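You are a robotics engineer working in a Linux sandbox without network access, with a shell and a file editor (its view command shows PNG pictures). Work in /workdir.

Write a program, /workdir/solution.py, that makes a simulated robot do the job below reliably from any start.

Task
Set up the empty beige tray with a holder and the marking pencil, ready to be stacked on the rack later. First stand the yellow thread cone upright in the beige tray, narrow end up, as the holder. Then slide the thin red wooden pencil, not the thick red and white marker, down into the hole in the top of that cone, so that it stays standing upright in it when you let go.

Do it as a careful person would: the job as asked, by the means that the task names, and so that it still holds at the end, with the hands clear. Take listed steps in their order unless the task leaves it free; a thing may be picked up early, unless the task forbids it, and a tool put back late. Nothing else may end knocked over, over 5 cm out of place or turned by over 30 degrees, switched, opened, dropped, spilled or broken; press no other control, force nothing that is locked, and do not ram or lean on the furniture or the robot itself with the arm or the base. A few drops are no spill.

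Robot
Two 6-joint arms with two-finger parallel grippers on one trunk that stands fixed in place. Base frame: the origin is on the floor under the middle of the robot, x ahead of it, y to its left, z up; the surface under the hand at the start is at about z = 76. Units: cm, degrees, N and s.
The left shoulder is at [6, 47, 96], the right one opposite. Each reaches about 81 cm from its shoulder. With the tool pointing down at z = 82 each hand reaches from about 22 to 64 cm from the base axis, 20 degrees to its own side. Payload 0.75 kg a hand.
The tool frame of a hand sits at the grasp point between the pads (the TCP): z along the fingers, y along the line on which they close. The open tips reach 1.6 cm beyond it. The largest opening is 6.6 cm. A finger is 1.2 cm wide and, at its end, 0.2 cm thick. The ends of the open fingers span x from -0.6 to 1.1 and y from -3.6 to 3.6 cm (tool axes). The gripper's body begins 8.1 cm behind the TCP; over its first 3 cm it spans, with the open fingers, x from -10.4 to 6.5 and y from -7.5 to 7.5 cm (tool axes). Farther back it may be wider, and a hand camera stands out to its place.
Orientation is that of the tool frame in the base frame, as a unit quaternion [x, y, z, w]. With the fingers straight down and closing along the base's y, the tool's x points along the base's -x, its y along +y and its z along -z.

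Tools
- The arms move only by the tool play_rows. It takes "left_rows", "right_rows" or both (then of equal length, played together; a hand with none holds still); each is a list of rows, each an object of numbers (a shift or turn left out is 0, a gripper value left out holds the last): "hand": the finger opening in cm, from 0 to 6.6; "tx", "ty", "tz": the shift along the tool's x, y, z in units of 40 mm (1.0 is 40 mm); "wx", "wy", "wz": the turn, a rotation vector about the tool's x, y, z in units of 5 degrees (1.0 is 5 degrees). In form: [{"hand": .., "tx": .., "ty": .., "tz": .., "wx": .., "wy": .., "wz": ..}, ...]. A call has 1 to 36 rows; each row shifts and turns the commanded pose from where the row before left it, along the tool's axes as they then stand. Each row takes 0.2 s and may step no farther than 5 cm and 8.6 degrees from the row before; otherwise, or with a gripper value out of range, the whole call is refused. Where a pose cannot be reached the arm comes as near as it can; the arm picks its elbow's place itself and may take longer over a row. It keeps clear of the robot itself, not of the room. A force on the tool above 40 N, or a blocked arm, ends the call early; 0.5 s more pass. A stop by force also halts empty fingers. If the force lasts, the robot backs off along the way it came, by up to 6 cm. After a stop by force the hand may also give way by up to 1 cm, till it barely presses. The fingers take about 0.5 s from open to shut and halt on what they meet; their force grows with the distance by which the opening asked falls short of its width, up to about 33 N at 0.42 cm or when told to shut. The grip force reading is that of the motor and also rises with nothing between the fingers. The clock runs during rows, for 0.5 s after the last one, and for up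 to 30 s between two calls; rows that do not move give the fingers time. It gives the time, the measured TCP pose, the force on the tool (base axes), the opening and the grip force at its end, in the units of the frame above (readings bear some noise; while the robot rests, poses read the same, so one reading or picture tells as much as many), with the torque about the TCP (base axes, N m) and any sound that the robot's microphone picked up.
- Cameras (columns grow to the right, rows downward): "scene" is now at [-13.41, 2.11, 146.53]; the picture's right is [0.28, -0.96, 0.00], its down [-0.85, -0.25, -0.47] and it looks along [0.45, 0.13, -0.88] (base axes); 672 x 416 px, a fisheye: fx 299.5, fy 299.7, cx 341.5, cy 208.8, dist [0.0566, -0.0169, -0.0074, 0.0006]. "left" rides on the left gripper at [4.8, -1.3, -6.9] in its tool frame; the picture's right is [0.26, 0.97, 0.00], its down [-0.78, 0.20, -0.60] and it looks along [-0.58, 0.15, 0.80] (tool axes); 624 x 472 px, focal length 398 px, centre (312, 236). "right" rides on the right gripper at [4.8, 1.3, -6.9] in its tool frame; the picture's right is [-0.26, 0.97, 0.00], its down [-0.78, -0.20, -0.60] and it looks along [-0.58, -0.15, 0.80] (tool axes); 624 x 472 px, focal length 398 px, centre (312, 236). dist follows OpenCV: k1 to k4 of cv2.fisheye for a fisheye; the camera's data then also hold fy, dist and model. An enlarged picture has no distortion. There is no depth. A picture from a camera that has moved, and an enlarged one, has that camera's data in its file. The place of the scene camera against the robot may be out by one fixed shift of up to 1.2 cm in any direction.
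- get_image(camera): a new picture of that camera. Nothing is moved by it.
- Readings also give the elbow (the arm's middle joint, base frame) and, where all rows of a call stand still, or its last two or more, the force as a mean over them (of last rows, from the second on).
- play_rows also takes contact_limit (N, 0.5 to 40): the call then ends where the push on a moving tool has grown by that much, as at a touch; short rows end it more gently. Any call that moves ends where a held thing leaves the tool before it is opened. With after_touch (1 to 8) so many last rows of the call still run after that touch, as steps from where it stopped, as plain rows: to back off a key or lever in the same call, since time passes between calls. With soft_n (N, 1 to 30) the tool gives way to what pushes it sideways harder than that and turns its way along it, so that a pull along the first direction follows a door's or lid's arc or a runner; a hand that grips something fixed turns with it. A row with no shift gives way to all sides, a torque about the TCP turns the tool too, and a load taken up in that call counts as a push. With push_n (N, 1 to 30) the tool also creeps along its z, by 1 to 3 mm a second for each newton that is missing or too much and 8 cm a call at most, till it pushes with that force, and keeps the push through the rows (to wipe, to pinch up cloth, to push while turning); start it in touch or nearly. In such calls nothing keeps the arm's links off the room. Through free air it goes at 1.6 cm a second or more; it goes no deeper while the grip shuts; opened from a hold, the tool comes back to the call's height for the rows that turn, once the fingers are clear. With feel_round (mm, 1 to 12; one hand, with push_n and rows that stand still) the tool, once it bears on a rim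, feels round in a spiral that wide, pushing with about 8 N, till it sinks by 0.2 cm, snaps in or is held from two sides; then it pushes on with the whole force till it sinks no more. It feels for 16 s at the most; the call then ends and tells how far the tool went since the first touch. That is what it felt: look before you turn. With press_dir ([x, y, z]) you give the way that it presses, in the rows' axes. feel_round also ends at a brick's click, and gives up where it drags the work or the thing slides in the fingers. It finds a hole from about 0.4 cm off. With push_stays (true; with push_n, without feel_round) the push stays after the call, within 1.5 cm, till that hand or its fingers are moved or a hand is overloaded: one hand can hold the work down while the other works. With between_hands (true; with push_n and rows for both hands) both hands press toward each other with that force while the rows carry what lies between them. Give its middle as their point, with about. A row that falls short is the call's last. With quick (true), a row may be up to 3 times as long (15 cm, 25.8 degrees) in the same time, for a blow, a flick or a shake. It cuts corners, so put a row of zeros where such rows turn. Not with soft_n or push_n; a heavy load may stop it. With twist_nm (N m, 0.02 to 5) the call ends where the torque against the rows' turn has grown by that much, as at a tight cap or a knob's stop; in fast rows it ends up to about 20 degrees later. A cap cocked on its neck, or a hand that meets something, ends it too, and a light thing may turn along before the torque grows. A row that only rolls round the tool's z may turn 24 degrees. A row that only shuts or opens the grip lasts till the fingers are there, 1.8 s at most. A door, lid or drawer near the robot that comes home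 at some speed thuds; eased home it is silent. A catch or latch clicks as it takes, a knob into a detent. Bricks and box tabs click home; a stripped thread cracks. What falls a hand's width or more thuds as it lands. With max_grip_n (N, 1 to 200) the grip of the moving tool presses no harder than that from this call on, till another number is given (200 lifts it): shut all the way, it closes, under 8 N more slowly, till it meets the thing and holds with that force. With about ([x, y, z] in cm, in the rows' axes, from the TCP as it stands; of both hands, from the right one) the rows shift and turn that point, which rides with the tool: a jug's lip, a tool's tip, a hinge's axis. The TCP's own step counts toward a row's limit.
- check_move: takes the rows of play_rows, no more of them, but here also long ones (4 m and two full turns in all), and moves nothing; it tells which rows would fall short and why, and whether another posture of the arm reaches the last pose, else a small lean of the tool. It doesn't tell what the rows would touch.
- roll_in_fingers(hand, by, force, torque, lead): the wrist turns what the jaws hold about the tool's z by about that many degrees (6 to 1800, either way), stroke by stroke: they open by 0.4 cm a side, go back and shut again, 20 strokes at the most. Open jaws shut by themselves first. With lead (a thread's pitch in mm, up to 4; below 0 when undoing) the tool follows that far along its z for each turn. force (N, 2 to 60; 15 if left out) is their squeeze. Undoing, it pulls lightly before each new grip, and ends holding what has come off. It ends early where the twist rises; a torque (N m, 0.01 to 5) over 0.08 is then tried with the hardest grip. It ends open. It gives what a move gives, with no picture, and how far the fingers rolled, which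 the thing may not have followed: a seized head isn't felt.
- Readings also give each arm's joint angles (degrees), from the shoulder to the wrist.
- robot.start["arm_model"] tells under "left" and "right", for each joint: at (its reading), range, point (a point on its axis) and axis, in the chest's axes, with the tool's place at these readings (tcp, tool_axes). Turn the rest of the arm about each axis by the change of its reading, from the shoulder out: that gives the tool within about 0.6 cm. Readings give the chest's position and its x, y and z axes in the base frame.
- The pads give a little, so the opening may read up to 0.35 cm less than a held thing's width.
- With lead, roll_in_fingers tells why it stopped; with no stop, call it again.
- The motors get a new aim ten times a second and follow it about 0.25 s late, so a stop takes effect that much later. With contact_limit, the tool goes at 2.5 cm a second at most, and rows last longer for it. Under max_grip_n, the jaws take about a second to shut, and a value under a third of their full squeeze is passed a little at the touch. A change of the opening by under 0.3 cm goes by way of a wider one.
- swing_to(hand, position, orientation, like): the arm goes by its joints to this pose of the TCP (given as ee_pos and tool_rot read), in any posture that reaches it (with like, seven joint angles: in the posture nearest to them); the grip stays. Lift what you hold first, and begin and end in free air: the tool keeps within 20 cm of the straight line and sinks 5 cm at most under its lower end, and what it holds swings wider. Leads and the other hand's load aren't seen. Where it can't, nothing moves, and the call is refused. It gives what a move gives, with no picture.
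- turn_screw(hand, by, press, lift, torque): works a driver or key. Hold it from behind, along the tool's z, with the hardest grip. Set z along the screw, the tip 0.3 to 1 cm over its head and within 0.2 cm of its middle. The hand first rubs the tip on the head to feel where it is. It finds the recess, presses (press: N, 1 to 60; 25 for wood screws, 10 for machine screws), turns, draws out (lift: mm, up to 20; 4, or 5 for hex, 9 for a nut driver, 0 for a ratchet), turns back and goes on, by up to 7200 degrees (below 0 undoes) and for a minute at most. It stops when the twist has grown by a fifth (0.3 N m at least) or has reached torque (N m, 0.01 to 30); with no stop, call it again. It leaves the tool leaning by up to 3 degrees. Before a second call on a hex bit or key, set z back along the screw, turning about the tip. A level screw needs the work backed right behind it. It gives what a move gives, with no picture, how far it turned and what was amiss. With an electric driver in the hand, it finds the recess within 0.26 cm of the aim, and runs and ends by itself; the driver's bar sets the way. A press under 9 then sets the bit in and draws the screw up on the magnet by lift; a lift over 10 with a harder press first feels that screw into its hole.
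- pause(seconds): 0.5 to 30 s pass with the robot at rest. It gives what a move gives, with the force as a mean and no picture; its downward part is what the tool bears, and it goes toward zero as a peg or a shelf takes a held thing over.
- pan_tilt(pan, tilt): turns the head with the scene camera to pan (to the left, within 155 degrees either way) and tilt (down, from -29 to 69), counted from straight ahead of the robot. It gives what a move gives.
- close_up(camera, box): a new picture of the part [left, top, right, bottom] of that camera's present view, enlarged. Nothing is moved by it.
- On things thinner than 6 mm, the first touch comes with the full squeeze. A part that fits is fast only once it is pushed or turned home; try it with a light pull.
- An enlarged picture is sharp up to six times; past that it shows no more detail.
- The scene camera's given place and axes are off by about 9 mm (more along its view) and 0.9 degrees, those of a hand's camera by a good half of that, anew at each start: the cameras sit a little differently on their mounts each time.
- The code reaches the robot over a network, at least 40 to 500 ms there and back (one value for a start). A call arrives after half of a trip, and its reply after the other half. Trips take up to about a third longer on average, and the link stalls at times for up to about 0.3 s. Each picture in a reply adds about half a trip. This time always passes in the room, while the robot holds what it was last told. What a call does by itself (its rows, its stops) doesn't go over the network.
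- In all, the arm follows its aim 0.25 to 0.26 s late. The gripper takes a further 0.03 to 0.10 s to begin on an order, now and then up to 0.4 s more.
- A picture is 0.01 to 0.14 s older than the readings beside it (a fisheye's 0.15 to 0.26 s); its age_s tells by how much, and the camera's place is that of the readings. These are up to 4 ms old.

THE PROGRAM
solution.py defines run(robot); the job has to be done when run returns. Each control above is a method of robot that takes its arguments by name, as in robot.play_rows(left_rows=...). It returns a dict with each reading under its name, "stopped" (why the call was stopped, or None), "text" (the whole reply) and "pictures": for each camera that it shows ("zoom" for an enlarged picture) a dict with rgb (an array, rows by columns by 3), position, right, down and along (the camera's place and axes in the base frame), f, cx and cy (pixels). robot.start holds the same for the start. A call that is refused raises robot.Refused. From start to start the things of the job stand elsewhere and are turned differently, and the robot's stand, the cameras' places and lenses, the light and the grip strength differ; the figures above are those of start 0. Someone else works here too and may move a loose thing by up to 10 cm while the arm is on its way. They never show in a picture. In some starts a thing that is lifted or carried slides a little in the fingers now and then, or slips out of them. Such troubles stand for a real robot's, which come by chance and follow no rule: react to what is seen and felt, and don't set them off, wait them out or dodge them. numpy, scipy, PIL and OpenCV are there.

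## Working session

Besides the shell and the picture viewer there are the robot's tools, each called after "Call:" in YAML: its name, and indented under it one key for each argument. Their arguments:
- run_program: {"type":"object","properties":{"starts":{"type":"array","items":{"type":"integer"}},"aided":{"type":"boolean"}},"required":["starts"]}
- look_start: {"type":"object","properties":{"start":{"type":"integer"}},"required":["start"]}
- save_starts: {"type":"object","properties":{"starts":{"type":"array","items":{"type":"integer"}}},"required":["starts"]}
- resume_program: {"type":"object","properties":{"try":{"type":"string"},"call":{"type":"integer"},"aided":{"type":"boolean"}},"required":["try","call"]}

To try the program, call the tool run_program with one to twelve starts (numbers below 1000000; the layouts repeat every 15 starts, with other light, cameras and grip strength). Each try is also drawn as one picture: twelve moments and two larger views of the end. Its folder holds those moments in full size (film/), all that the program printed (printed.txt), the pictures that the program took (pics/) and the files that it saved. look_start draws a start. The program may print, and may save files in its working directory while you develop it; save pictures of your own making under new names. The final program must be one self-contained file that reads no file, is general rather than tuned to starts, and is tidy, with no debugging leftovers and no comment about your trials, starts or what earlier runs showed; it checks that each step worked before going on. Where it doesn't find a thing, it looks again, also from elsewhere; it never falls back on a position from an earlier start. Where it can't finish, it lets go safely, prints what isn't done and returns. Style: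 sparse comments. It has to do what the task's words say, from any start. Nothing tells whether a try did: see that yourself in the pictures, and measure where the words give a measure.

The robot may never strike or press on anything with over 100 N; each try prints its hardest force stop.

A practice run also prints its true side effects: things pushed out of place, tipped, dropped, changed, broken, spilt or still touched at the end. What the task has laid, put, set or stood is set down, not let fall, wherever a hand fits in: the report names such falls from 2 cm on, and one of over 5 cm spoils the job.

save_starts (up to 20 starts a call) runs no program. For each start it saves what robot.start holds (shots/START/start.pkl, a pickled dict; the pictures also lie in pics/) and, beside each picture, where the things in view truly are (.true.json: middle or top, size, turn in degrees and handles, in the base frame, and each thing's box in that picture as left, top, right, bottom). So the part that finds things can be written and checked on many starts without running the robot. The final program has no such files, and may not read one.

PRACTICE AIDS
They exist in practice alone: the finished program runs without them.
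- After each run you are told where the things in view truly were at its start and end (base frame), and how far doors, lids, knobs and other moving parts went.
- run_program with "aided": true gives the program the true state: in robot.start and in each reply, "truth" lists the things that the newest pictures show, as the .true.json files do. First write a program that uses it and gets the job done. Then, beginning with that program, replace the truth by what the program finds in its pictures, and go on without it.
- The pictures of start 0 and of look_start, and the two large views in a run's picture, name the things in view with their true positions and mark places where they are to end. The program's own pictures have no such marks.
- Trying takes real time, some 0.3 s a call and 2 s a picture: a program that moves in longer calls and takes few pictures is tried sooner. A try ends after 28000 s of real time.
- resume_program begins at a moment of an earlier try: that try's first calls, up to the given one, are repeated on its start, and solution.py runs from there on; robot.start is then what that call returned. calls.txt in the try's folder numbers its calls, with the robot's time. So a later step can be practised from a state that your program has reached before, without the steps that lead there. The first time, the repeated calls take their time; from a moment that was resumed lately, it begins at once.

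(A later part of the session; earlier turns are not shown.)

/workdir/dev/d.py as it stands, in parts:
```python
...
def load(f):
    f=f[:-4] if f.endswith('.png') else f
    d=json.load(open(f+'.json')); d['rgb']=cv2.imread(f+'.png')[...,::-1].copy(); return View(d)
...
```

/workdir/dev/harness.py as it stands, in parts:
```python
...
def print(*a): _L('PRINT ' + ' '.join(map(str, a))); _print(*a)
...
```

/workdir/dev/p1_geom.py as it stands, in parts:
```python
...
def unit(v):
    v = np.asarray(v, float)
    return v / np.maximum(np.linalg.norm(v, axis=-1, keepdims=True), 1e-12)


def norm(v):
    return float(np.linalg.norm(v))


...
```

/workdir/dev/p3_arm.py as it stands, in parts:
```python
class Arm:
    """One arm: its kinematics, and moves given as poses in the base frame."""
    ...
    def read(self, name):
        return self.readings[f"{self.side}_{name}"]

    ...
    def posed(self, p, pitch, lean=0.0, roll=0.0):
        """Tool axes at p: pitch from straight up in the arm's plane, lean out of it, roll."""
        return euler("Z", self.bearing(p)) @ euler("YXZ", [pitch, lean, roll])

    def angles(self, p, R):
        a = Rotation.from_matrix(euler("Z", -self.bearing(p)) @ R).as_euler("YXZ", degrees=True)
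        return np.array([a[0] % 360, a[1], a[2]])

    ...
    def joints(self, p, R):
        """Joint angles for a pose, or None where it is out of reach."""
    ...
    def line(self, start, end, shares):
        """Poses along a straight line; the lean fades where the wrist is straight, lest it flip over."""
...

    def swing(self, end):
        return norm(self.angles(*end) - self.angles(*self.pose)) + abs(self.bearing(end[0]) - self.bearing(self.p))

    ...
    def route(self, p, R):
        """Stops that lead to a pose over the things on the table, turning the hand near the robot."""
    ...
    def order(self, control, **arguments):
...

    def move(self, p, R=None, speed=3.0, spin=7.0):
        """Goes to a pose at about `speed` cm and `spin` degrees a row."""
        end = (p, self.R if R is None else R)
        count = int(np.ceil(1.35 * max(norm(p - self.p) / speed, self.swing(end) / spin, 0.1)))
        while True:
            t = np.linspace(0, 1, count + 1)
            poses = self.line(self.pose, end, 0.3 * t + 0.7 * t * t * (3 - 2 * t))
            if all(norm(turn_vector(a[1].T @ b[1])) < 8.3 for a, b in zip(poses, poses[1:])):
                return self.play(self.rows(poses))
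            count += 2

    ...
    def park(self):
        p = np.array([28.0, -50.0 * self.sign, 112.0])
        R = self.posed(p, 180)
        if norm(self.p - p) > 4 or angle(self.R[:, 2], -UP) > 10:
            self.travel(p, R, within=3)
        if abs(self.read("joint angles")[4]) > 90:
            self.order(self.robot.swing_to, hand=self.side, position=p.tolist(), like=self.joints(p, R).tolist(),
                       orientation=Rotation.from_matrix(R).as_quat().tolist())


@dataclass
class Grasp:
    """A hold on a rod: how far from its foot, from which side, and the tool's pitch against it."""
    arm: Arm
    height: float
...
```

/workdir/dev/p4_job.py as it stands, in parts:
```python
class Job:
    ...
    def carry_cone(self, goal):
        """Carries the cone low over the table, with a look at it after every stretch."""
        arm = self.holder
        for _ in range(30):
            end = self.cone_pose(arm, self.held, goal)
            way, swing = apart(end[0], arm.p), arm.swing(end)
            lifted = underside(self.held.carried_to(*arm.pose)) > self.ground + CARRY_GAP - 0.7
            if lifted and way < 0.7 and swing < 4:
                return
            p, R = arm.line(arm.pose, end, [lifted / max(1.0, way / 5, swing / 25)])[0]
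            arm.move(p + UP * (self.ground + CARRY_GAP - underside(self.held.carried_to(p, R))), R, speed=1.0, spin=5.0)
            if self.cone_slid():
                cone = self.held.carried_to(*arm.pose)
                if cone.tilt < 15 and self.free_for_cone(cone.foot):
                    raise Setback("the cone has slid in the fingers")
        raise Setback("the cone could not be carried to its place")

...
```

View /workdir/runs/016_start65/film.png

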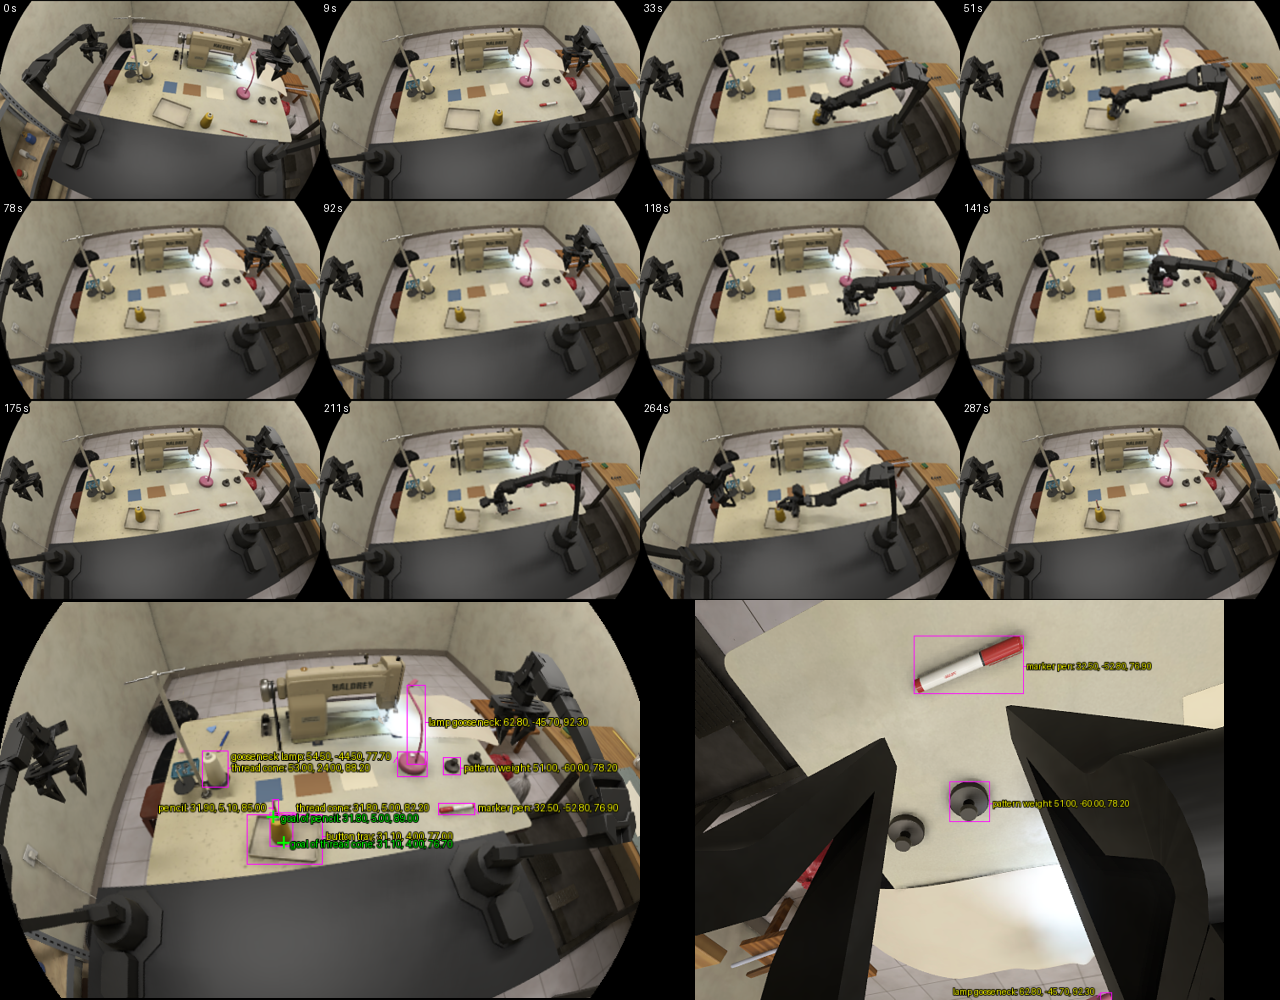

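Call:
run_program:
  starts: [101,102,103,104,105,106,107,108,109,111,112,113]
  aided: true

```text
start 101: the program ran to its end; ended at 193 s after 116 calls; force stops 0; side effects: none; picture: runs/017_start101/film.png
truly, at the start (base frame, cm): thread cone middle [44.0, -9.4, 81.8], turned 74.0 degrees; button tray middle [34.4, 6.8, 77.0], turned -177.0 degrees; pencil middle [32.9, -34.3, 76.4], turned -167.0 degrees; test swatch middle [56.0, 13.0, 76.0]; thread cone middle [58.0, 29.0, 88.2], turned 90.0 degrees; pocket facing middle [56.5, -2.0, 76.0]; table drawer middle [42.7, -4.0, 66.2], slid to 0.0 (shut 0.0, open 22.0); marker pen middle [37.5, -46.7, 76.9], turned 90.0 degrees
truly, at the end (base frame, cm): thread cone middle [34.4, 7.0, 82.2], turned 93.0 degrees; button tray middle [34.4, 6.8, 77.0], turned -177.0 degrees; pencil middle [34.5, 7.1, 85.0], turned -97.0 degrees; marker pen middle [37.5, -46.7, 76.9], turned 90.0 degrees; thread cone middle [58.0, 29.0, 88.2], turned 90.0 degrees
truly, parts that move: table drawer slides from 0 (shut) to 220 (open) mm: 0 at the start, 0 to 0 on the way, 0 at the end; lamp button slides from 0 (shut) to 2 (open) mm: -0 at the start, -0 to -0 on the way, -0 at the end; lamp gooseneck turns from 0 (shut) to -30 (open) degrees: 0.2 at the start, 0.2 to 0.2 on the way, 0.2 at the end; presser foot lifter turns from 0 (shut) to 70 (open) degrees: -0 at the start, -0 to -0 on the way, -0 at the end
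Done: the cone stands in the tray and the pencil stands in the cone.

start 102: the program ran to its end; ended at 213 s after 135 calls; force stops 0; side effects: none; picture: runs/017_start102/film.png
truly, at the start (base frame, cm): thread cone middle [48.2, -38.3, 81.8], turned -4.0 degrees; button tray middle [34.3, -7.7, 77.0], turned 160.0 degrees; pencil middle [33.1, -33.6, 76.4], turned -63.0 degrees; thread cone middle [58.0, 29.0, 88.2], turned 90.0 degrees; flat screwdriver middle [63.8, 35.0, 77.2], turned 92.0 degrees; lamp gooseneck middle [67.8, -40.7, 92.3], turned to 0.2 degrees (shut 0.0, open -30.0); lamp button middle [61.1, -39.5, 79.7], slid to -0.0 (shut 0.0, open 0.2); full bobbin middle [70.3, 45.0, 76.8], turned 90.0 degrees
truly, at the end (base frame, cm): thread cone middle [33.9, -7.3, 82.2], turned 26.0 degrees; button tray middle [34.3, -7.7, 77.0], turned 160.0 degrees; pencil middle [33.8, -7.2, 85.0], turned -37.0 degrees; marker pen middle [37.5, -65.1, 76.9], turned 90.0 degrees; thread cone middle [58.0, 29.0, 88.2], turned 90.0 degrees
truly, parts that move: lamp gooseneck turns from 0 (shut) to -30 (open) degrees: 0.2 at the start, 0.2 to 0.2 on the way, 0.2 at the end; lamp button slides from 0 (shut) to 2 (open) mm: -0 at the start, -0 to -0 on the way, -0 at the end; presser foot lifter turns from 0 (shut) to 70 (open) degrees: -0 at the start, -0 to -0 on the way, -0 at the end; table drawer slides from 0 (shut) to 220 (open) mm: 0 at the start, 0 to 0 on the way, 0 at the end; presser foot slides from -1 (shut) to 11 (open) mm: 0.1 at the start, 0.1 to 0.1 on the way, 0.1 at the end; lamp head turns from 0 (shut) to 40 (open) degrees: 0 at the start, 0 to 0 on the way, 0 at the end; needle bar slides from 0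 (shut) to 31 (open) mm: 0 at the start, 0 to 0 on the way, 0 at the end
Setback: the cone is out of reach
Setback: the cone is not where the hand expected it
Done: the cone stands in the tray and the pencil stands in the cone.

start 103: the program ran to its end; ended at 369 s after 283 calls; force stops 0; side effects: none; picture: runs/017_start103/film.png
truly, at the start (base frame, cm): thread cone middle [34.5, -22.0, 81.8], turned 33.0 degrees; button tray middle [38.8, -0.8, 77.0], turned -2.0 degrees; pencil middle [39.6, -43.5, 76.4], turned 93.0 degrees; thread cone middle [58.0, 29.0, 88.2], turned 90.0 degrees; lamp gooseneck middle [67.8, -40.7, 92.3], turned to 0.2 degrees (shut 0.0, open -30.0); lamp button middle [61.1, -39.5, 79.7], slid to -0.0 (shut 0.0, open 0.2); gooseneck lamp middle [59.5, -39.5, 77.7], turned 90.0 degrees; flat screwdriver middle [63.8, 35.0, 77.2], turned 92.0 degrees
truly, at the end (base frame, cm): thread cone middle [39.3, -0.2, 82.2], turned 44.0 degrees; button tray middle [38.9, -0.8, 77.0], turned -2.0 degrees; pencil middle [39.2, -0.5, 85.0], turned -127.0 degrees; marker pen middle [37.5, -69.2, 76.9], turned 90.0 degrees; thread cone middle [58.0, 29.0, 88.2], turned 90.0 degrees; pattern weight middle [56.0, -55.0, 78.2], turned 90.0 degrees
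truly, parts that move: lamp gooseneck turns from 0 (shut) to -30 (open) degrees: 0.2 at the start, 0.2 to 0.2 on the way, 0.2 at the end; lamp button slides from 0 (shut) to 2 (open) mm: -0 at the start, -0 to -0 on the way, -0 at the end; table drawer slides from 0 (shut) to 220 (open) mm: 0 at the start, 0 to 0 on the way, 0 at the end; presser foot lifter turns from 0 (shut) to 70 (open) degrees: -0 at the start, -0 to -0 on the way, -0 at the end
Setback: the right arm was stopped: stopped in row 7 (right hand): the held thing left the tool; the commanded pose is now the measured one
Setback: the cone is not where the hand expected it
Setback: the cone has left the fingers
Setback: the cone has left the fingers
Setback: the pencil has left the fingers
Setback: the right arm was stopped: stopped in row 9 (right hand): the held thing left the tool; the commanded pose is now the measured one
Done: the cone stands in the tray and the pencil stands in the cone.

start 104: the program ran to its end; ended at 179 s after 146 calls; force stops 0; side effects: none; picture: runs/017_start104/film.png
truly, at the start (base frame, cm): thread cone middle [41.7, -8.1, 81.8], turned -70.0 degrees; button tray middle [36.1, 14.5, 77.0], turned -168.0 degrees; pencil middle [45.3, -21.1, 76.4], turned -61.0 degrees; lamp gooseneck middle [67.8, -30.7, 92.3], turned to 0.2 degrees (shut 0.0, open -30.0); lamp button middle [61.1, -29.5, 79.7], slid to -0.0 (shut 0.0, open 0.2); marker pen middle [37.5, -46.8, 76.9], turned 90.0 degrees; gooseneck lamp middle [59.5, -29.5, 77.7], turned 90.0 degrees; pocket piece middle [56.5, -8.0, 76.0]; pattern weight middle [56.0, -45.0, 78.2], turned 90.0 degrees; pocket facing middle [56.5, 8.0, 76.0]
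truly, at the end (base frame, cm): thread cone middle [35.8, 15.1, 82.2], turned -53.0 degrees; button tray middle [36.1, 14.6, 77.0], turned -168.0 degrees; pencil middle [35.5, 15.1, 85.0], turned 170.0 degrees; marker pen middle [37.5, -46.8, 76.9], turned 90.0 degrees; thread cone middle [58.0, 39.0, 88.2], turned 90.0 degrees
truly, parts that move: lamp gooseneck turns from 0 (shut) to -30 (open) degrees: 0.2 at the start, 0.2 to 0.2 on the way, 0.2 at the end; lamp button slides from 0 (shut) to 2 (open) mm: -0 at the start, -0 to -0 on the way, -0 at the end; table drawer slides from 0 (shut) to 220 (open) mm: 0 at the start, 0 to 0 on the way, 0 at the end; presser foot lifter turns from 0 (shut) to 70 (open) degrees: -0 at the start, -0 to -0 on the way, -0 at the end
Done: the cone stands in the tray and the pencil stands in the cone.

start 105: the program ran to its end; ended at 168 s after 117 calls; force stops 0; side effects: none; picture: runs/017_start105/film.png
truly, at the start (base frame, cm): thread cone middle [47.5, -7.7, 81.8], turned -63.0 degrees; button tray middle [39.9, 9.8, 77.0], turned 114.0 degrees; pencil middle [51.4, -14.0, 76.4], turned -1.0 degrees; pocket piece middle [61.5, -3.0, 76.0]; lamp button middle [66.1, -24.5, 79.7], slid to -0.0 (shut 0.0, open 0.2); lamp gooseneck middle [72.8, -25.7, 92.3], turned to 0.2 degrees (shut 0.0, open -30.0); gooseneck lamp middle [64.5, -24.5, 77.7], turned 90.0 degrees; marker pen middle [42.5, -47.8, 76.9], turned 90.0 degrees
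truly, at the end (base frame, cm): thread cone middle [40.0, 10.7, 82.2], turned -47.0 degrees; button tray middle [39.9, 9.8, 77.0], turned 114.0 degrees; pencil middle [40.1, 10.8, 85.0], turned -126.0 degrees; marker pen middle [42.5, -47.8, 76.9], turned 90.0 degrees; thread cone middle [63.0, 44.0, 88.2], turned 90.0 degrees
truly, parts that move: lamp button slides from 0 (shut) to 2 (open) mm: -0 at the start, -0 to -0 on the way, -0 at the end; lamp gooseneck turns from 0 (shut) to -30 (open) degrees: 0.2 at the start, 0.2 to 0.2 on the way, 0.2 at the end; table drawer slides from 0 (shut) to 220 (open) mm: 0 at the start, 0 to 0 on the way, 0 at the end; presser foot lifter turns from 0 (shut) to 70 (open) degrees: -0 at the start, -0 to -0 on the way, -0 at the end
Done: the cone stands in the tray and the pencil stands in the cone.

start 106: the program ran to its end; ended at 224 s after 145 calls; force stops 0; side effects: none; picture: runs/017_start106/film.png
truly, at the start (base frame, cm): thread cone middle [30.9, -13.5, 81.8], turned 169.0 degrees; button tray middle [30.2, 4.0, 77.0], turned 7.0 degrees; pencil middle [33.5, -24.2, 76.4], turned -167.0 degrees; pocket facing middle [51.5, -2.0, 76.0]; test swatch middle [51.0, 13.0, 76.0]; thread cone middle [53.0, 29.0, 88.2], turned 90.0 degrees; marker pen middle [32.5, -48.8, 76.9], turned 90.0 degrees; lamp gooseneck middle [62.8, -40.7, 92.3], turned to 0.2 degrees (shut 0.0, open -30.0); pocket piece middle [51.5, -18.0, 76.0]
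truly, at the end (base frame, cm): thread cone middle [29.8, 4.4, 82.2], turned 177.0 degrees; button tray middle [30.2, 4.0, 77.0], turned 7.0 degrees; pencil middle [29.8, 4.5, 85.0], turned -136.0 degrees; marker pen middle [32.5, -48.8, 76.9], turned 90.0 degrees; thread cone middle [53.0, 29.0, 88.2], turned 90.0 degrees; lamp gooseneck middle [62.8, -40.7, 92.3], turned to 0.2 degrees (shut 0.0, open -30.0); pattern weight middle [51.0, -55.0, 78.2], turned 90.0 degrees; lamp button middle [56.1, -39.5, 79.7], slid to -0.0 (shut 0.0, open 0.2)
truly, parts that move: lamp gooseneck turns from 0 (shut) to -30 (open) degrees: 0.2 at the start, 0.2 to 0.2 on the way, 0.2 at the end; lamp button slides from 0 (shut) to 2 (open) mm: -0 at the start, -0 to -0 on the way, -0 at the end; presser foot lifter turns from 0 (shut) to 70 (open) degrees: -0 at the start, -0 to -0 on the way, -0 at the end
Setback: the pencil is not where the hand expected it
Done: the cone stands in the tray and the pencil stands in the cone.

start 107: the program ran to its end; ended at 197 s after 132 calls; force stops 0; side effects: none; picture: runs/017_start107/film.png
truly, at the start (base frame, cm): thread cone middle [34.8, -1.6, 81.8], turned 99.0 degrees; button tray middle [40.2, 10.8, 77.0], turned -177.0 degrees; pencil middle [33.2, -23.3, 76.4], turned -121.0 degrees; thread cone middle [58.0, 29.0, 88.2], turned 90.0 degrees; test swatch middle [56.0, 13.0, 76.0]; pocket facing middle [56.5, -2.0, 76.0]; marker pen middle [37.5, -45.7, 76.9], turned 90.0 degrees; pocket piece middle [56.5, -18.0, 76.0]; table drawer middle [42.7, -4.0, 66.2], slid to 0.0 (shut 0.0, open 22.0)
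truly, at the end (base frame, cm): thread cone middle [41.2, 11.6, 82.2], turned 99.0 degrees; button tray middle [40.2, 10.7, 77.0], turned -177.0 degrees; pencil middle [41.3, 11.5, 85.0], turned 162.0 degrees; marker pen middle [37.5, -45.7, 76.9], turned 90.0 degrees; thread cone middle [58.0, 29.0, 88.2], turned 90.0 degrees; pattern weight middle [56.0, -55.0, 78.2], turned 90.0 degrees
truly, parts that move: table drawer slides from 0 (shut) to 220 (open) mm: 0 at the start, 0 to 0 on the way, 0 at the end; lamp gooseneck turns from 0 (shut) to -30 (open) degrees: 0.2 at the start, 0.2 to 0.2 on the way, 0.2 at the end
Done: the cone stands in the tray and the pencil stands in the cone.

start 108: the program ran to its end; ended at 194 s after 140 calls; force stops 0; side effects: none; picture: runs/017_start108/film.png
truly, at the start (base frame, cm): thread cone middle [42.1, -3.7, 81.8], turned 64.0 degrees; button tray middle [46.4, 15.5, 77.0], turned -141.0 degrees; pencil middle [52.0, -20.4, 76.4], turned -155.0 degrees; marker pen middle [44.5, -42.0, 76.9], turned 90.0 degrees
truly, at the end (base frame, cm): thread cone middle [47.1, 15.4, 82.2], turned 82.0 degrees; button tray middle [46.4, 15.5, 77.0], turned -141.0 degrees; pencil middle [46.9, 15.5, 85.0], turned -14.0 degrees; marker pen middle [44.5, -42.0, 76.9], turned 90.0 degrees
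truly, parts that move: table drawer slides from 0 (shut) to 220 (open) mm: 0 at the start, 0 to 0 on the way, 0 at the end; lamp button slides from 0 (shut) to 2 (open) mm: -0 at the start, -0 to -0 on the way, -0 at the end; lamp gooseneck turns from 0 (shut) to -30 (open) degrees: 0.2 at the start, 0.2 to 0.2 on the way, 0.2 at the end; presser foot lifter turns from 0 (shut) to 70 (open) degrees: -0 at the start, -0 to -0 on the way, -0 at the end; presser foot slides from -1 (shut) to 11 (open) mm: 0.1 at the start, 0.1 to 0.1 on the way, 0.1 at the end
Done: the cone stands in the tray and the pencil stands in the cone.

start 109: the program ran to its end; ended at 1664 s after 1296 calls; force stops 0; side effects: none; picture: runs/017_start109/film.png
truly, at the start (base frame, cm): thread cone middle [40.0, -21.8, 81.8], turned -114.0 degrees; button tray middle [34.3, -2.8, 77.0], turned 140.0 degrees; pencil middle [43.2, -33.6, 76.4], turned 151.0 degrees; lamp gooseneck middle [67.8, -45.7, 92.3], turned to 0.2 degrees (shut 0.0, open -30.0); test swatch middle [56.0, 8.0, 76.0]; pocket facing middle [56.5, -7.0, 76.0]; thread cone middle [58.0, 24.0, 88.2], turned 90.0 degrees; marker pen middle [37.5, -61.3, 76.9], turned 90.0 degrees; lamp button middle [61.1, -44.5, 79.7], slid to -0.0 (shut 0.0, open 0.2); table drawer middle [42.7, -9.0, 66.2], slid to 0.0 (shut 0.0, open 22.0); gooseneck lamp middle [59.5, -44.5, 77.7], turned 90.0 degrees
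truly, at the end (base frame, cm): thread cone middle [33.6, -2.1, 82.2], turned -98.0 degrees; button tray middle [34.3, -2.8, 77.0], turned 140.0 degrees; pencil middle [44.1, -21.1, 76.4], turned -91.0 degrees; thread cone middle [58.0, 24.0, 88.2], turned 90.0 degrees; marker pen middle [37.5, -61.3, 76.9], turned 90.0 degrees; flat screwdriver middle [63.8, 30.0, 77.2], turned 92.0 degrees; test swatch middle [56.0, 8.0, 76.0]; lamp gooseneck middle [67.8, -45.7, 92.3], turned to 0.2 degrees (shut 0.0, open -30.0)
truly, parts that move: lamp gooseneck turns from 0 (shut) to -30 (open) degrees: 0.2 at the start, 0.2 to 0.2 on the way, 0.2 at the end; lamp button slides from 0 (shut) to 2 (open) mm: -0 at the start, -0 to -0 on the way, -0 at the end; table drawer slides from 0 (shut) to 220 (open) mm: 0 at the start, 0 to 0 on the way, 0 at the end; presser foot lifter turns from 0 (shut) to 70 (open) degrees: -0 at the start, -0 to -0 on the way, -0 at the end; presser foot slides from -1 (shut) to 11 (open) mm: 0.1 at the start, 0.1 to 0.1 on the way, 0.1 at the end; needle bar slides from 0 (shut) to 31 (open) mm: 0 at the start, 0 to 0 on the way, 0 at the end; lamp head turns from 0 (shut) to 40 (open) degrees: 0 at the start, 0 to 0 on the way, 0 at the end
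Setback: the left arm was stopped: stopped in row 27 (left hand): the arm was blocked; the commanded pose is now the measured one
Setback: the cone has been moved
Setback: the pencil would not go into the hole
Setback: the pencil would not go into the hole
Setback: the right arm was stopped: stopped in row 9 (right hand): the held thing left the tool; the commanded pose is now the measured one
Setback: the pencil would not go into the hole
Setback: the pencil has left the fingers
Setback: the pencil would not go into the hole
Setback: the pencil would not go into the hole
Setback: the pencil would not go into the hole
Setback: the pencil would not go into the hole
Setback: the pencil cannot be put in as it is held
Setback: the pencil would not go into the hole
Setback: the pencil would not go into the hole
Setback: the pencil would not go into the hole
Not done: the pencil does not stand in the cone.

start 111: the program ran to its end; ended at 160 s after 117 calls; force stops 0; side effects: none; picture: runs/017_start111/film.png
truly, at the start (base frame, cm): thread cone middle [31.7, -12.2, 81.8], turned 38.0 degrees; button tray middle [33.3, 9.7, 77.0], turned 37.0 degrees; pencil middle [36.3, -40.6, 76.4], turned 172.0 degrees; thread cone middle [53.0, 24.0, 88.2], turned 90.0 degrees; full bobbin middle [65.3, 40.0, 76.8], turned 90.0 degrees; empty bobbin middle [65.3, 36.8, 76.8], turned 90.0 degrees; bobbin tray middle [67.0, 40.0, 76.8], turned 94.0 degrees; empty bobbin middle [68.7, 43.2, 76.8], turned 90.0 degrees; full bobbin middle [68.7, 40.0, 76.8], turned 90.0 degrees; full bobbin middle [68.7, 36.8, 76.8], turned 90.0 degrees
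truly, at the end (base frame, cm): thread cone middle [33.1, 9.6, 82.2], turned 41.0 degrees; button tray middle [33.3, 9.7, 77.0], turned 37.0 degrees; pencil middle [33.1, 9.5, 85.0], turned 91.0 degrees; marker pen middle [32.5, -52.7, 76.9], turned 90.0 degrees; lamp gooseneck middle [62.8, -45.7, 92.3], turned to 0.2 degrees (shut 0.0, open -30.0); pattern weight middle [51.0, -60.0, 78.2], turned 90.0 degrees; thread cone middle [53.0, 24.0, 88.2], turned 90.0 degrees; lamp button middle [56.1, -44.5, 79.7], slid to -0.0 (shut 0.0, open 0.2); gooseneck lamp middle [54.5, -44.5, 77.7], turned 90.0 degrees
truly, parts that move: lamp gooseneck turns from 0 (shut) to -30 (open) degrees: 0.2 at the start, 0.2 to 0.2 on the way, 0.2 at the end; lamp button slides from 0 (shut) to 2 (open) mm: -0 at the start, -0 to -0 on the way, -0 at the end; presser foot lifter turns from 0 (shut) to 70 (open) degrees: -0 at the start, -0 to -0 on the way, -0 at the end; presser foot slides from -1 (shut) to 11 (open) mm: 0.1 at the start, 0.1 to 0.1 on the way, 0.1 at the end; needle bar slides from 0 (shut) to 31 (open) mm: 0 at the start, 0 to 0 on the way, 0 at the end; lamp head turns from 0 (shut) to 40 (open) degrees: 0 at the start, 0 to 0 on the way, 0 at the end
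Done: the cone stands in the tray and the pencil stands in the cone.

start 112: the program ran to its end; ended at 189 s after 122 calls; force stops 0; side effects: none; picture: runs/017_start112/film.png
truly, at the start (base frame, cm): thread cone middle [40.5, -5.2, 81.8], turned 18.0 degrees; button tray middle [41.9, 14.3, 77.0], turned 88.0 degrees; pencil middle [50.1, -31.8, 76.4], turned 178.0 degrees; pocket piece middle [61.5, -23.0, 76.0]; marker pen middle [42.5, -48.3, 76.9], turned 90.0 degrees; pocket facing middle [61.5, -7.0, 76.0]; table drawer middle [47.7, -9.0, 66.2], slid to 0.0 (shut 0.0, open 22.0); thread cone middle [63.0, 24.0, 88.2], turned 90.0 degrees
truly, at the end (base frame, cm): thread cone middle [42.8, 13.9, 82.2], turned 25.0 degrees; button tray middle [41.9, 14.3, 77.0], turned 88.0 degrees; pencil middle [42.9, 13.9, 85.0], turned 173.0 degrees; marker pen middle [42.5, -48.3, 76.9], turned 90.0 degrees
truly, parts that move: table drawer slides from 0 (shut) to 220 (open) mm: 0 at the start, 0 to 0 on the way, 0 at the end; lamp gooseneck turns from 0 (shut) to -30 (open) degrees: 0.2 at the start, 0.2 to 0.2 on the way, 0.2 at the end; lamp head turns from 0 (shut) to 40 (open) degrees: 0 at the start, 0 to 0 on the way, 0 at the end; presser foot slides from -1 (shut) to 11 (open) mm: 0.1 at the start, 0.1 to 0.1 on the way, 0.1 at the end; lamp button slides from 0 (shut) to 2 (open) mm: -0 at the start, -0 to -0 on the way, -0 at the end; presser foot lifter turns from 0 (shut) to 70 (open) degrees: -0 at the start, -0 to -0 on the way, -0 at the end
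Done: the cone stands in the tray and the pencil stands in the cone.

start 113: the program ran to its end; ended at 248 s after 170 calls; force stops 0; side effects: none; picture: runs/017_start113/film.png
truly, at the start (base frame, cm): thread cone middle [33.1, -17.1, 81.8], turned 158.0 degrees; button tray middle [33.7, 7.1, 77.0], turned 82.0 degrees; pencil middle [39.7, -36.6, 76.4], turned -27.0 degrees; thread cone middle [53.0, 34.0, 88.2], turned 90.0 degrees; flat screwdriver middle [58.8, 40.0, 77.2], turned 92.0 degrees; empty bobbin middle [65.3, 46.8, 76.8], turned 90.0 degrees; full bobbin middle [65.3, 50.0, 76.8], turned 90.0 degrees; bobbin tray middle [67.0, 50.0, 76.8], turned 94.0 degrees; full bobbin middle [68.7, 46.8, 76.8], turned 90.0 degrees; full bobbin middle [68.7, 50.0, 76.8], turned 90.0 degrees; empty bobbin middle [68.7, 53.2, 76.8], turned 90.0 degrees; test swatch middle [51.0, 18.0, 76.0]; lamp gooseneck middle [62.8, -35.7, 92.3], turned to 0.2 degrees (shut 0.0, open -30.0)
truly, at the end (base frame, cm): thread cone middle [34.0, 8.1, 82.2], turned 174.0 degrees; button tray middle [33.7, 7.1, 77.0], turned 83.0 degrees; pencil middle [33.8, 8.3, 85.0], turned -40.0 degrees; marker pen middle [32.5, -51.1, 76.9], turned 90.0 degrees; thread cone middle [53.0, 34.0, 88.2], turned 90.0 degrees; pattern weight middle [51.0, -50.0, 78.2], turned 90.0 degrees; lamp gooseneck middle [62.8, -35.7, 92.3], turned to 0.2 degrees (shut 0.0, open -30.0); pattern weight middle [53.0, -62.0, 78.2], turned 90.0 degrees
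truly, parts that move: lamp gooseneck turns from 0 (shut) to -30 (open) degrees: 0.2 at the start, 0.2 to 0.2 on the way, 0.2 at the end; lamp button slides from 0 (shut) to 2 (open) mm: -0 at the start, -0 to -0 on the way, -0 at the end; presser foot lifter turns from 0 (shut) to 70 (open) degrees: -0 at the start, -0 to -0 on the way, -0 at the end
Setback: the cone has left the fingers
Setback: the cone has slid in the fingers
Done: the cone stands in the tray and the pencil stands in the cone.
```

```bash
cd /workdir && ./lg 017_start109 0 8 all | head -20; grep -n -E "insert_pencil|PRINT" runs/017_start109/log.txt | head -8; python3 - <<'E'
import json,glob
print(open('/workdir/runs/017_start109/calls.txt').read()[:200])
E
```

```text
 0 0.0 survey()
 1 2.4 T thread cone ([40.0, -21.8, 81.8], -114.0, 0)
 1 2.4 T button tray ([34.3, -2.8, 77.0], 140.0, 0)
 1 2.4 T pencil ([43.2, -33.6, 76.4], 151.0, 0)
 1 2.4 > r n7 p[28.3, -50.04, 111.96] F[10.6, 0.0, 8.1] w6.61 q[-8, -24, 0, 102, 0, 102, 0] 
 2 8.9 > l n27 p[47.35, 22.56, 117.33] F[-10.4, 5.8, -11.4] w6.61 q[29, 41, 0, 1, 4, 127, 32] stopped in row 27 (left hand): the arm was blocked; the commanded pose is no
 2 8.9 PRINT Setback: the left arm was stopped: stopped in row 27 (left hand): the arm was blocked; the commanded pose is now the measured one
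 2 8.9 let_go()
 2 8.9 survey()
 3 9.8 > l n6 p[47.36, 22.56, 117.32] F[-10.9, 6.3, -11.0] w6.61 q[29, 41, 0, 1, 4, 127, 32] SHORT 
 4 10.6 > l n16 p[47.36, 22.55, 117.31] F[-9.8, 6.1, -9.6] w6.61 q[29, 41, 0, 1, 4, 127, 32] SHORT 
 5 11.5 > l n16 p[47.36, 22.54, 117.3] F[-8.2, 4.4, -9.7] w6.61 q[29, 41, 0, 1, 4, 127, 32] SHORT 
 6 12.3 > l n16 p[47.37, 22.54, 117.29] F[-8.1, 4.7, -8.8] w6.61 q[29, 41, 0, 1, 4, 127, 32] SHORT 
7:  2   8.9 PRINT Setback: the left arm was stopped: stopped in row 27 (left hand): the arm was blocked; the commanded pose is now the measured one
33: 27  32.2 PRINT Setback: the cone has been moved
186:134 170.6 insert_pencil()
239:172 203.7 PRINT Setback: the pencil would not go into the hole
329:236 306.3 insert_pencil()
381:274 338.6 PRINT Setback: the pencil would not go into the hole
465:334 428.8 PRINT Setback: the right arm was stopped: stopped in row 9 (right hand): the held thing left the tool; the commanded pose is now the measured one
534:389 501.8 insert_pencil()
1 2.4 s play_rows
2 8.9 s play_rows
3 9.8 s play_rows
4 10.6 s play_rows
5 11.5 s play_rows
6 12.3 s play_rows
7 13.6 s pan_tilt
8 13.8 s get_image
9 14.0 s get_image
10 14.2 s close_up
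11 14.7 s clos
```

View /workdir/runs/017_start109/film.png

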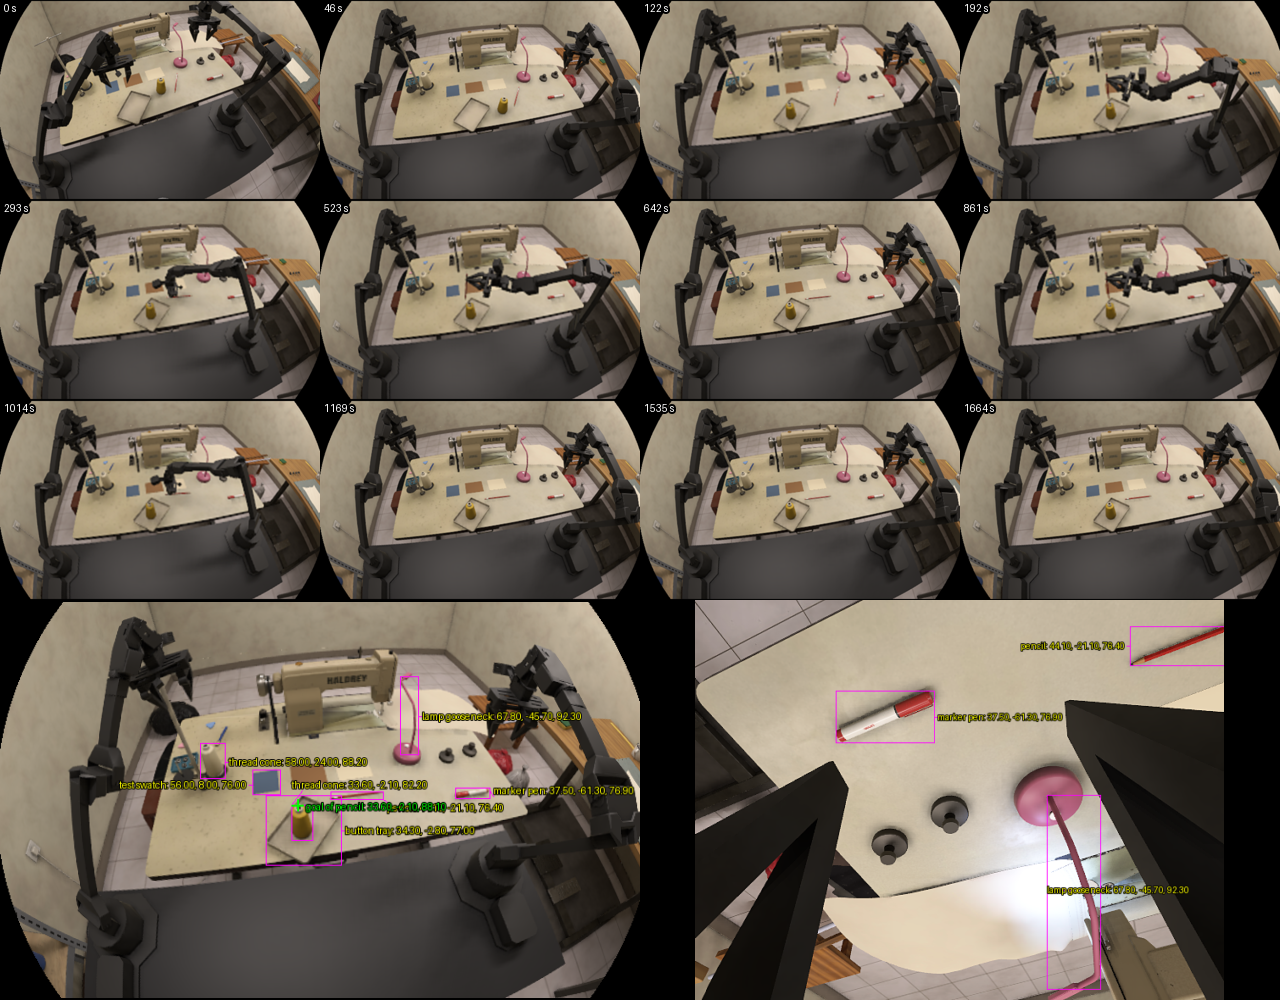

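Call:
save_starts:
  starts: [109]

```text
shots/109: start.pkl, pics/000_scene.true.json, pics/000_right.true.json, pics/000_left.true.json
```

```bash
cd /workdir && cat > /tmp/t2.py <<'E'
exec(open('/workdir/dev/d.py').read())
for s in list(range(20))+[109]:
    d=pickle.load(open(f'/workdir/shots/{s}/start.pkl','rb'))
    print(s,d['left_ee_pos'],np.round(d['left_joint angles']).astype(int),d['right_ee_pos'],np.round(d['right_joint angles']).astype(int))
class R: pass
r=R(); r.start=d
a=Arm(r,dict(d),'left')
print(a.angles(*a.pose), a.limits)
p = np.array([28.0, -50.0 * a.sign, 112.0]); Rr=a.posed(p,180)
for st in a.route(p,Rr): print(st[0],a.angles(*st),a.joints(*st))
t=np.linspace(0,1,12)
for q in a.line(a.pose,(p,Rr),t): print(q[0],a.angles(*q),a.joints(*q))
E
./py /tmp/t2.py; ls runs/017_start109 runs/017_start109/pics | head -20
```

```text
0 [28.06, 7.64, 106.19] [61 20  0 63  0 98 61] [31.99, -15.24, 106.21] [51 10  0 76  0 94 51]
1 [39.65, 47.09, 109.17] [ 0 -4  0 88  0 96  0] [39.89, -38.76, 109.59] [14 -1  0 85  0 97 14]
2 [28.32, 6.24, 106.07] [ 61  23   0  58   0 100  61] [31.39, -16.39, 106.23] [50  8  0 80  0 93 50]
3 [27.36, 9.77, 106.14] [60 14  0 71  0 96 60] [27.03, -10.52, 109.57] [ 60  14   0  65   0 102  60]
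4 [39.69, 47.05, 113.23] [  0  -2   0  79   0 104   0] [36.87, -36.38, 113.72] [ 19  -4   0  80   0 105  19]
5 [39.58, 46.99, 103.69] [ 0 -4  0 99  0 85  0] [26.86, -32.05, 118.52] [ 36 -14   0  81   0 114  36]
6 [29.06, 0.02, 106.02] [ 64  48   0  14   0 119  64] [30.31, -28.87, 111.54] [ 37 -10   0  90   0 100  37]
7 [28.13, 7.16, 106.1] [61 21  0 62  0 99 61] [28.96, -20.37, 111.47] [ 49   0   0  80   0 101  49]
8 [29.03, 0.67, 106.02] [ 64  41   0  26   0 113  64] [29.2, -29.97, 115.98] [ 36 -10   0  82   0 109  36]
9 [28.77, 3.85, 106.03] [ 62  29   0  48   0 104  62] [29.17, -20.13, 112.85] [ 49   1   0  76   0 104  49]
10 [39.57, 47.03, 103.62] [ 0 -4  0 99  0 85  0] [36.13, -40.83, 114.63] [ 12  -7   0  82   0 106  11]
11 [28.78, 3.94, 106.13] [ 62  29   0  48   0 104  62] [31.0, -28.14, 117.45] [ 37  -4   0  73   0 112  37]
12 [39.65, 47.05, 108.5] [ 0 -4  0 90  0 95  0] [33.37, -47.83, 109.02] [ -2 -16   0 101   0  95  -1]
13 [39.64, 47.05, 110.56] [ 0 -4  0 85  0 99  0] [36.13, -47.32, 110.98] [  0 -10   0  92   0  99   0]
14 [28.45, 5.71, 106.11] [ 62  24   0  56   0 101  61] [31.8, -15.51, 106.21] [51 10  0 77  0 94 50]
15 [28.07, 7.54, 106.2] [61 20  0 63  0 98 61] [31.58, -16.04, 106.28] [50  9  0 78  0 93 50]
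16 [28.81, 3.47, 106.11] [ 62  30   0  46   0 105  62] [30.88, -35.82, 114.81] [ 24 -14   0  88   0 106  24]
17 [27.94, 7.85, 106.09] [61 19  0 64  0 98 61] [31.22, -16.71, 106.27] [50  7  0 80  0 93 50]
18 [27.19, 10.16, 106.2] [60 14  0 72  0 95 60] [31.89, -15.42, 106.26] [51 10  0 77  0 94 50]
19 [39.66, 47.06, 108.8] [ 0 -4  0 89  0 95  0] [26.96, -36.89, 109.3] [ 26 -23   0 107   0  97  26]
109 [28.98, -0.11, 105.95] [ 64  50   0   9   0 122  64] [35.08, -40.73, 113.18] [ 12 -10   0  87   0 103  12]
[180.72   0.16 -63.85] [[-175.  175.]
 [-104.   70.]
 [   2.  178.]
 [-175.  175.]
 [-105.  126.]
 [-175.  175.]]
[ 28.  50. 112.] [180.   0.   0.] [ -7.81 -24.7    0.   102.74  -0.   101.96   0.  ]
[ 28.  50. 112.] [180.   0.   0.] [ -7.81 -24.7    0.   102.74  -0.   101.96   0.  ]
[ 28.98  -0.11 105.95] [180.72   0.16 -63.85] None
[ 28.89   4.45 106.5 ] [180.65   0.11 -58.05] [ 61.65  27.91   0.    49.11   0.11 103.63  58.03]
[ 28.8    9.   107.05] [180.59   0.09 -52.24] [58.96 17.74  0.   64.11  0.09 98.74 52.22]
[ 28.71  13.56 107.6 ] [180.52   0.07 -46.44] [55.74  9.34  0.   75.07  0.07 96.12 46.41]
[ 28.62  18.11 108.15] [180.46   0.06 -40.63] [51.86  1.88  0.   83.68  0.06 94.9  40.61]
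[ 28.53  22.67 108.7 ] [180.39   0.05 -34.83] [47.12 -4.88  0.   90.55  0.05 94.72 34.8 ]
[ 28.45  27.22 109.25] [180.33   0.04 -29.02] [ 41.3  -10.96   0.    95.94   0.04  95.35  29.  ]
[ 28.36  31.78 109.8 ] [180.26   0.04 -23.22] [ 34.16 -16.25   0.    99.95   0.04  96.56  23.2 ]
[ 28.27  36.33 110.35] [180.2    0.03 -17.41] [ 25.51 -20.54   0.   102.63   0.03  98.11  17.4 ]
[ 28.18  40.89 110.9 ] [180.13   0.02 -11.61] [ 15.33 -23.54   0.   103.99   0.02  99.68  11.6 ]
[ 28.09  45.44 111.45] [180.07   0.01  -5.8 ] [  3.96 -24.98   0.   104.02   0.01 101.02   5.8 ]
[ 28.  50. 112.] [180.   0.   0.] [ -7.81 -24.7    0.   102.74  -0.   101.96   0.  ]
runs/017_start109:
calls.txt
film
film.png
log.txt
pics
printed.txt
solution.py

runs/017_start109/pics:
000_left.json
000_left.png
000_right.json
000_right.png
000_scene.json
000_scene.png
009_scene.json
009_scene.png
010_scene.json
010_scene.png
```

```bash
cd /workdir && cat > /tmp/t2.py <<'E'
exec(open('/workdir/dev/d.py').read())
import re
d=pickle.load(open(f'/workdir/shots/109/start.pkl','rb'))
class R: pass
r=R(); r.start=d
a=Arm(r,dict(d),'left')
print(a.bend,a.upper,a.fore,a.hand)
for f in sorted(glob.glob('/workdir/runs/01[0-7]_*/log.txt')):
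    qs=[(m.group(1),eval(m.group(2))) for m in re.finditer(r'> (.) n.* q(\[.*?\])',open(f).read())]
    if not qs: continue
    sh=open(f).read().count('SHORT')
    print(f.split('/')[3],{s:min([q[3] for t,q in qs if t==s] or [999]) for s in 'rl'},'twist',max(abs(q[4]) for t,q in qs),'short',sh,end=' | ')
E
./py /tmp/t2.py
```

```text
11.231340013745942 30.585398477051104 30.000003333333144 19.97166743163925
010_start1 {'r': 89, 'l': 102} twist 34 short 0 | 010_start12 {'r': 102, 'l': 97} twist 29 short 1 | 010_start2 {'r': 48, 'l': 103} twist 34 short 0 | 010_start4 {'r': 99, 'l': 102} twist 32 short 1 | 010_start5 {'r': 102, 'l': 103} twist 53 short 43 | 010_start7 {'r': 49, 'l': 94} twist 39 short 0 | 011_start10 {'r': 102, 'l': 87} twist 29 short 0 | 011_start11 {'r': 102, 'l': 104} twist 30 short 0 | 011_start13 {'r': 88, 'l': 102} twist 34 short 0 | 011_start20 {'r': 66, 'l': 66} twist 18 short 0 | 011_start5 {'r': 101, 'l': 103} twist 21 short 47 | 011_start6 {'r': 95, 'l': 103} twist 29 short 1 | 011_start8 {'r': 66, 'l': 66} twist 42 short 0 | 011_start9 {'r': 60, 'l': 103} twist 29 short 4 | 012_start20 {'r': 95, 'l': 103} twist 70 short 0 | 012_start23 {'r': 75, 'l': 103} twist 30 short 0 | 012_start35 {'r': 83, 'l': 102} twist 50 short 2 | 012_start5 {'r': 70, 'l': 103} twist 37 short 0 | 012_start8 {'r': 76, 'l': 103} twist 30 short 0 | 016_start20 {'r': 87, 'l': 103} twist 31 short 0 | 016_start3 {'r': 29, 'l': 95} twist 48 short 0 | 016_start35 {'r': 100, 'l': 102} twist 29 short 0 | 016_start5 {'r': 99, 'l': 103} twist 76 short 1 | 016_start50 {'r': 87, 'l': 103} twist 20 short 0 | 016_start65 {'r': 87, 'l': 103} twist 47 short 0 | 017_start101 {'r': 76, 'l': 103} twist 30 short 0 | 017_start102 {'r': 102, 'l': 96} twist 52 short 0 | 017_start103 {'r': 88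, 'l': 99} twist 30 short 0 | 017_start104 {'r': 26, 'l': 103} twist 58 short 0 | 017_start105 {'r': 34, 'l': 103} twist 34 short 1 | 017_start106 {'r': 85, 'l': 103} twist 32 short 1 | 017_start107 {'r': 40, 'l': 104} twist 42 short 0 | 017_start108 {'r': 32, 'l': 95} twist 62 short 0 | 017_start109 {'r': 48, 'l': 1} twist 55 short 398 | 017_start111 {'r': 71, 'l': 103} twist 27 short 1 | 017_start112 {'r': 54, 'l': 94} twist 41 short 0 | 017_start113 {'r': 88, 'l': 103} twist 31 short 0 | 
```

```bash
cd /workdir && python3 - <<'E'
p='dev/p3_arm.py'; s=open(p).read()
s=s.replace("def swing(self, end):","def turn_to(self, end):").replace("self.swing(end)","self.turn_to(end)")
s=s.replace('''    def move(self, p, R=None, speed=3.0, spin=7.0):
        """Goes to a pose at about `speed` cm and `spin` degrees a row."""
        end = (p, self.R if R is None else R)
''','''    def swing_to(self, p, R, like):
        self.order(self.robot.swing_to, hand=self.side, position=p.tolist(), like=like.tolist(),
                   orientation=Rotation.from_matrix(R).as_quat().tolist())

    def unlock_elbow(self):
        """Rows may fold a straight elbow the wrong way; a move by the joints does not."""
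        joints = np.array(self.read("joint angles"))
        if joints[3] < self.bend + 7:
            inward = unit(self.shoulder + self.hand * self.R[:, 2] - self.p)
            self.swing_to(self.p + 2 * inward, self.R, joints + [0, -18, 0, 36, 0, -18, 0])

    def move(self, p, R=None, speed=3.0, spin=7.0):
        """Goes to a pose at about `speed` cm and `spin` degrees a row."""
        self.unlock_elbow()
        end = (p, self.R if R is None else R)
''')
old=s[s.index('        if abs(self.read("joint angles")[4]) > 90:'):s.index("\n\n@dataclass\nclass Grasp")]
s=s.replace(old,'''        if abs(self.read("joint angles")[4]) > 90 or norm(self.p - p) > 8:
            self.swing_to(p, R, self.joints(p, R))
''')
open(p,'w').write(s)
p='dev/p4_job.py'; s=open(p).read()
s=s.replace("arm.swing(end)","arm.turn_to(end)")
open(p,'w').write(s)
E
./build; ./lq 017_start102 0 40 | head -40
```

```text
1373 solution.py
 1 3.8 T thread cone ([48.2, -38.3, 81.8], -4.0, 0)
 1 3.8 T button tray ([34.3, -7.7, 77.0], 160.0, 0)
 1 3.8 T pencil ([33.1, -33.6, 76.4], -63.0, 0)
 6 7.4 find_cone -> Rod([42.33 -34.13 79.3],[0.83 -0.56 -0.],tilt 90.1)
 7 7.4 find_cone -> None
 8 7.4 clear_spot -> [37. -44.5 76.]
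 8 7.4 clear_spot -> [40.5 41. 76.]
 8 7.4 PRINT Setback: the cone is out of reach
 8 7.4 let_go()
 10 7.4 find_cone -> Rod([44.42 -35.85 76.4],[0. 0. 1.],tilt 0.0)
 12 7.4 take_cone(Grasp(right,h7.4,side[0.96 0.28 0.],p135,f0.0,roll0.0))
 16 23.0 track_cone -> Rod([47.64 -37.9 75.1],[0.07 -0. 1.],tilt 3.8)
 17 23.0 find_cone -> None
 18 27.9 T thread cone ([46.8, -32.8, 81.8], -5.0, 0)
 20 29.0 track_cone -> Rod([47.07 -32.92 75.58],[0.04 0.02 1.],tilt 2.4)
 20 29.0 PRINT Setback: the cone is not where the hand expected it
 20 29.0 let_go()
 24 36.0 find_cone -> Rod([43.07 -30.76 76.44],[0. 0. 1.],tilt 0.0)
 26 36.0 take_cone(Grasp(right,h7.4,side[0.92 0.4 0.],p135,f0.0,roll0))
 30 46.0 track_cone -> Rod([46.27 -32.61 75.09],[0.06 0. 1.],tilt 3.3)
 31 46.0 find_cone -> None
 34 51.3 track_cone -> Rod([46.73 -33.23 75.32],[0.05 0.02 1.],tilt 3.2)
 36 53.8 track_cone -> Rod([46.67 -32.66 75.6],[0.05 0.01 1.],tilt 2.8)
 39 56.9 track_cone -> Rod([46.55 -32.4 75.54],[0.04 0. 1.],tilt 2.4)
 40 59.7 T thread cone ([47.0, -33.0, 81.9], -6.0, 1)
```

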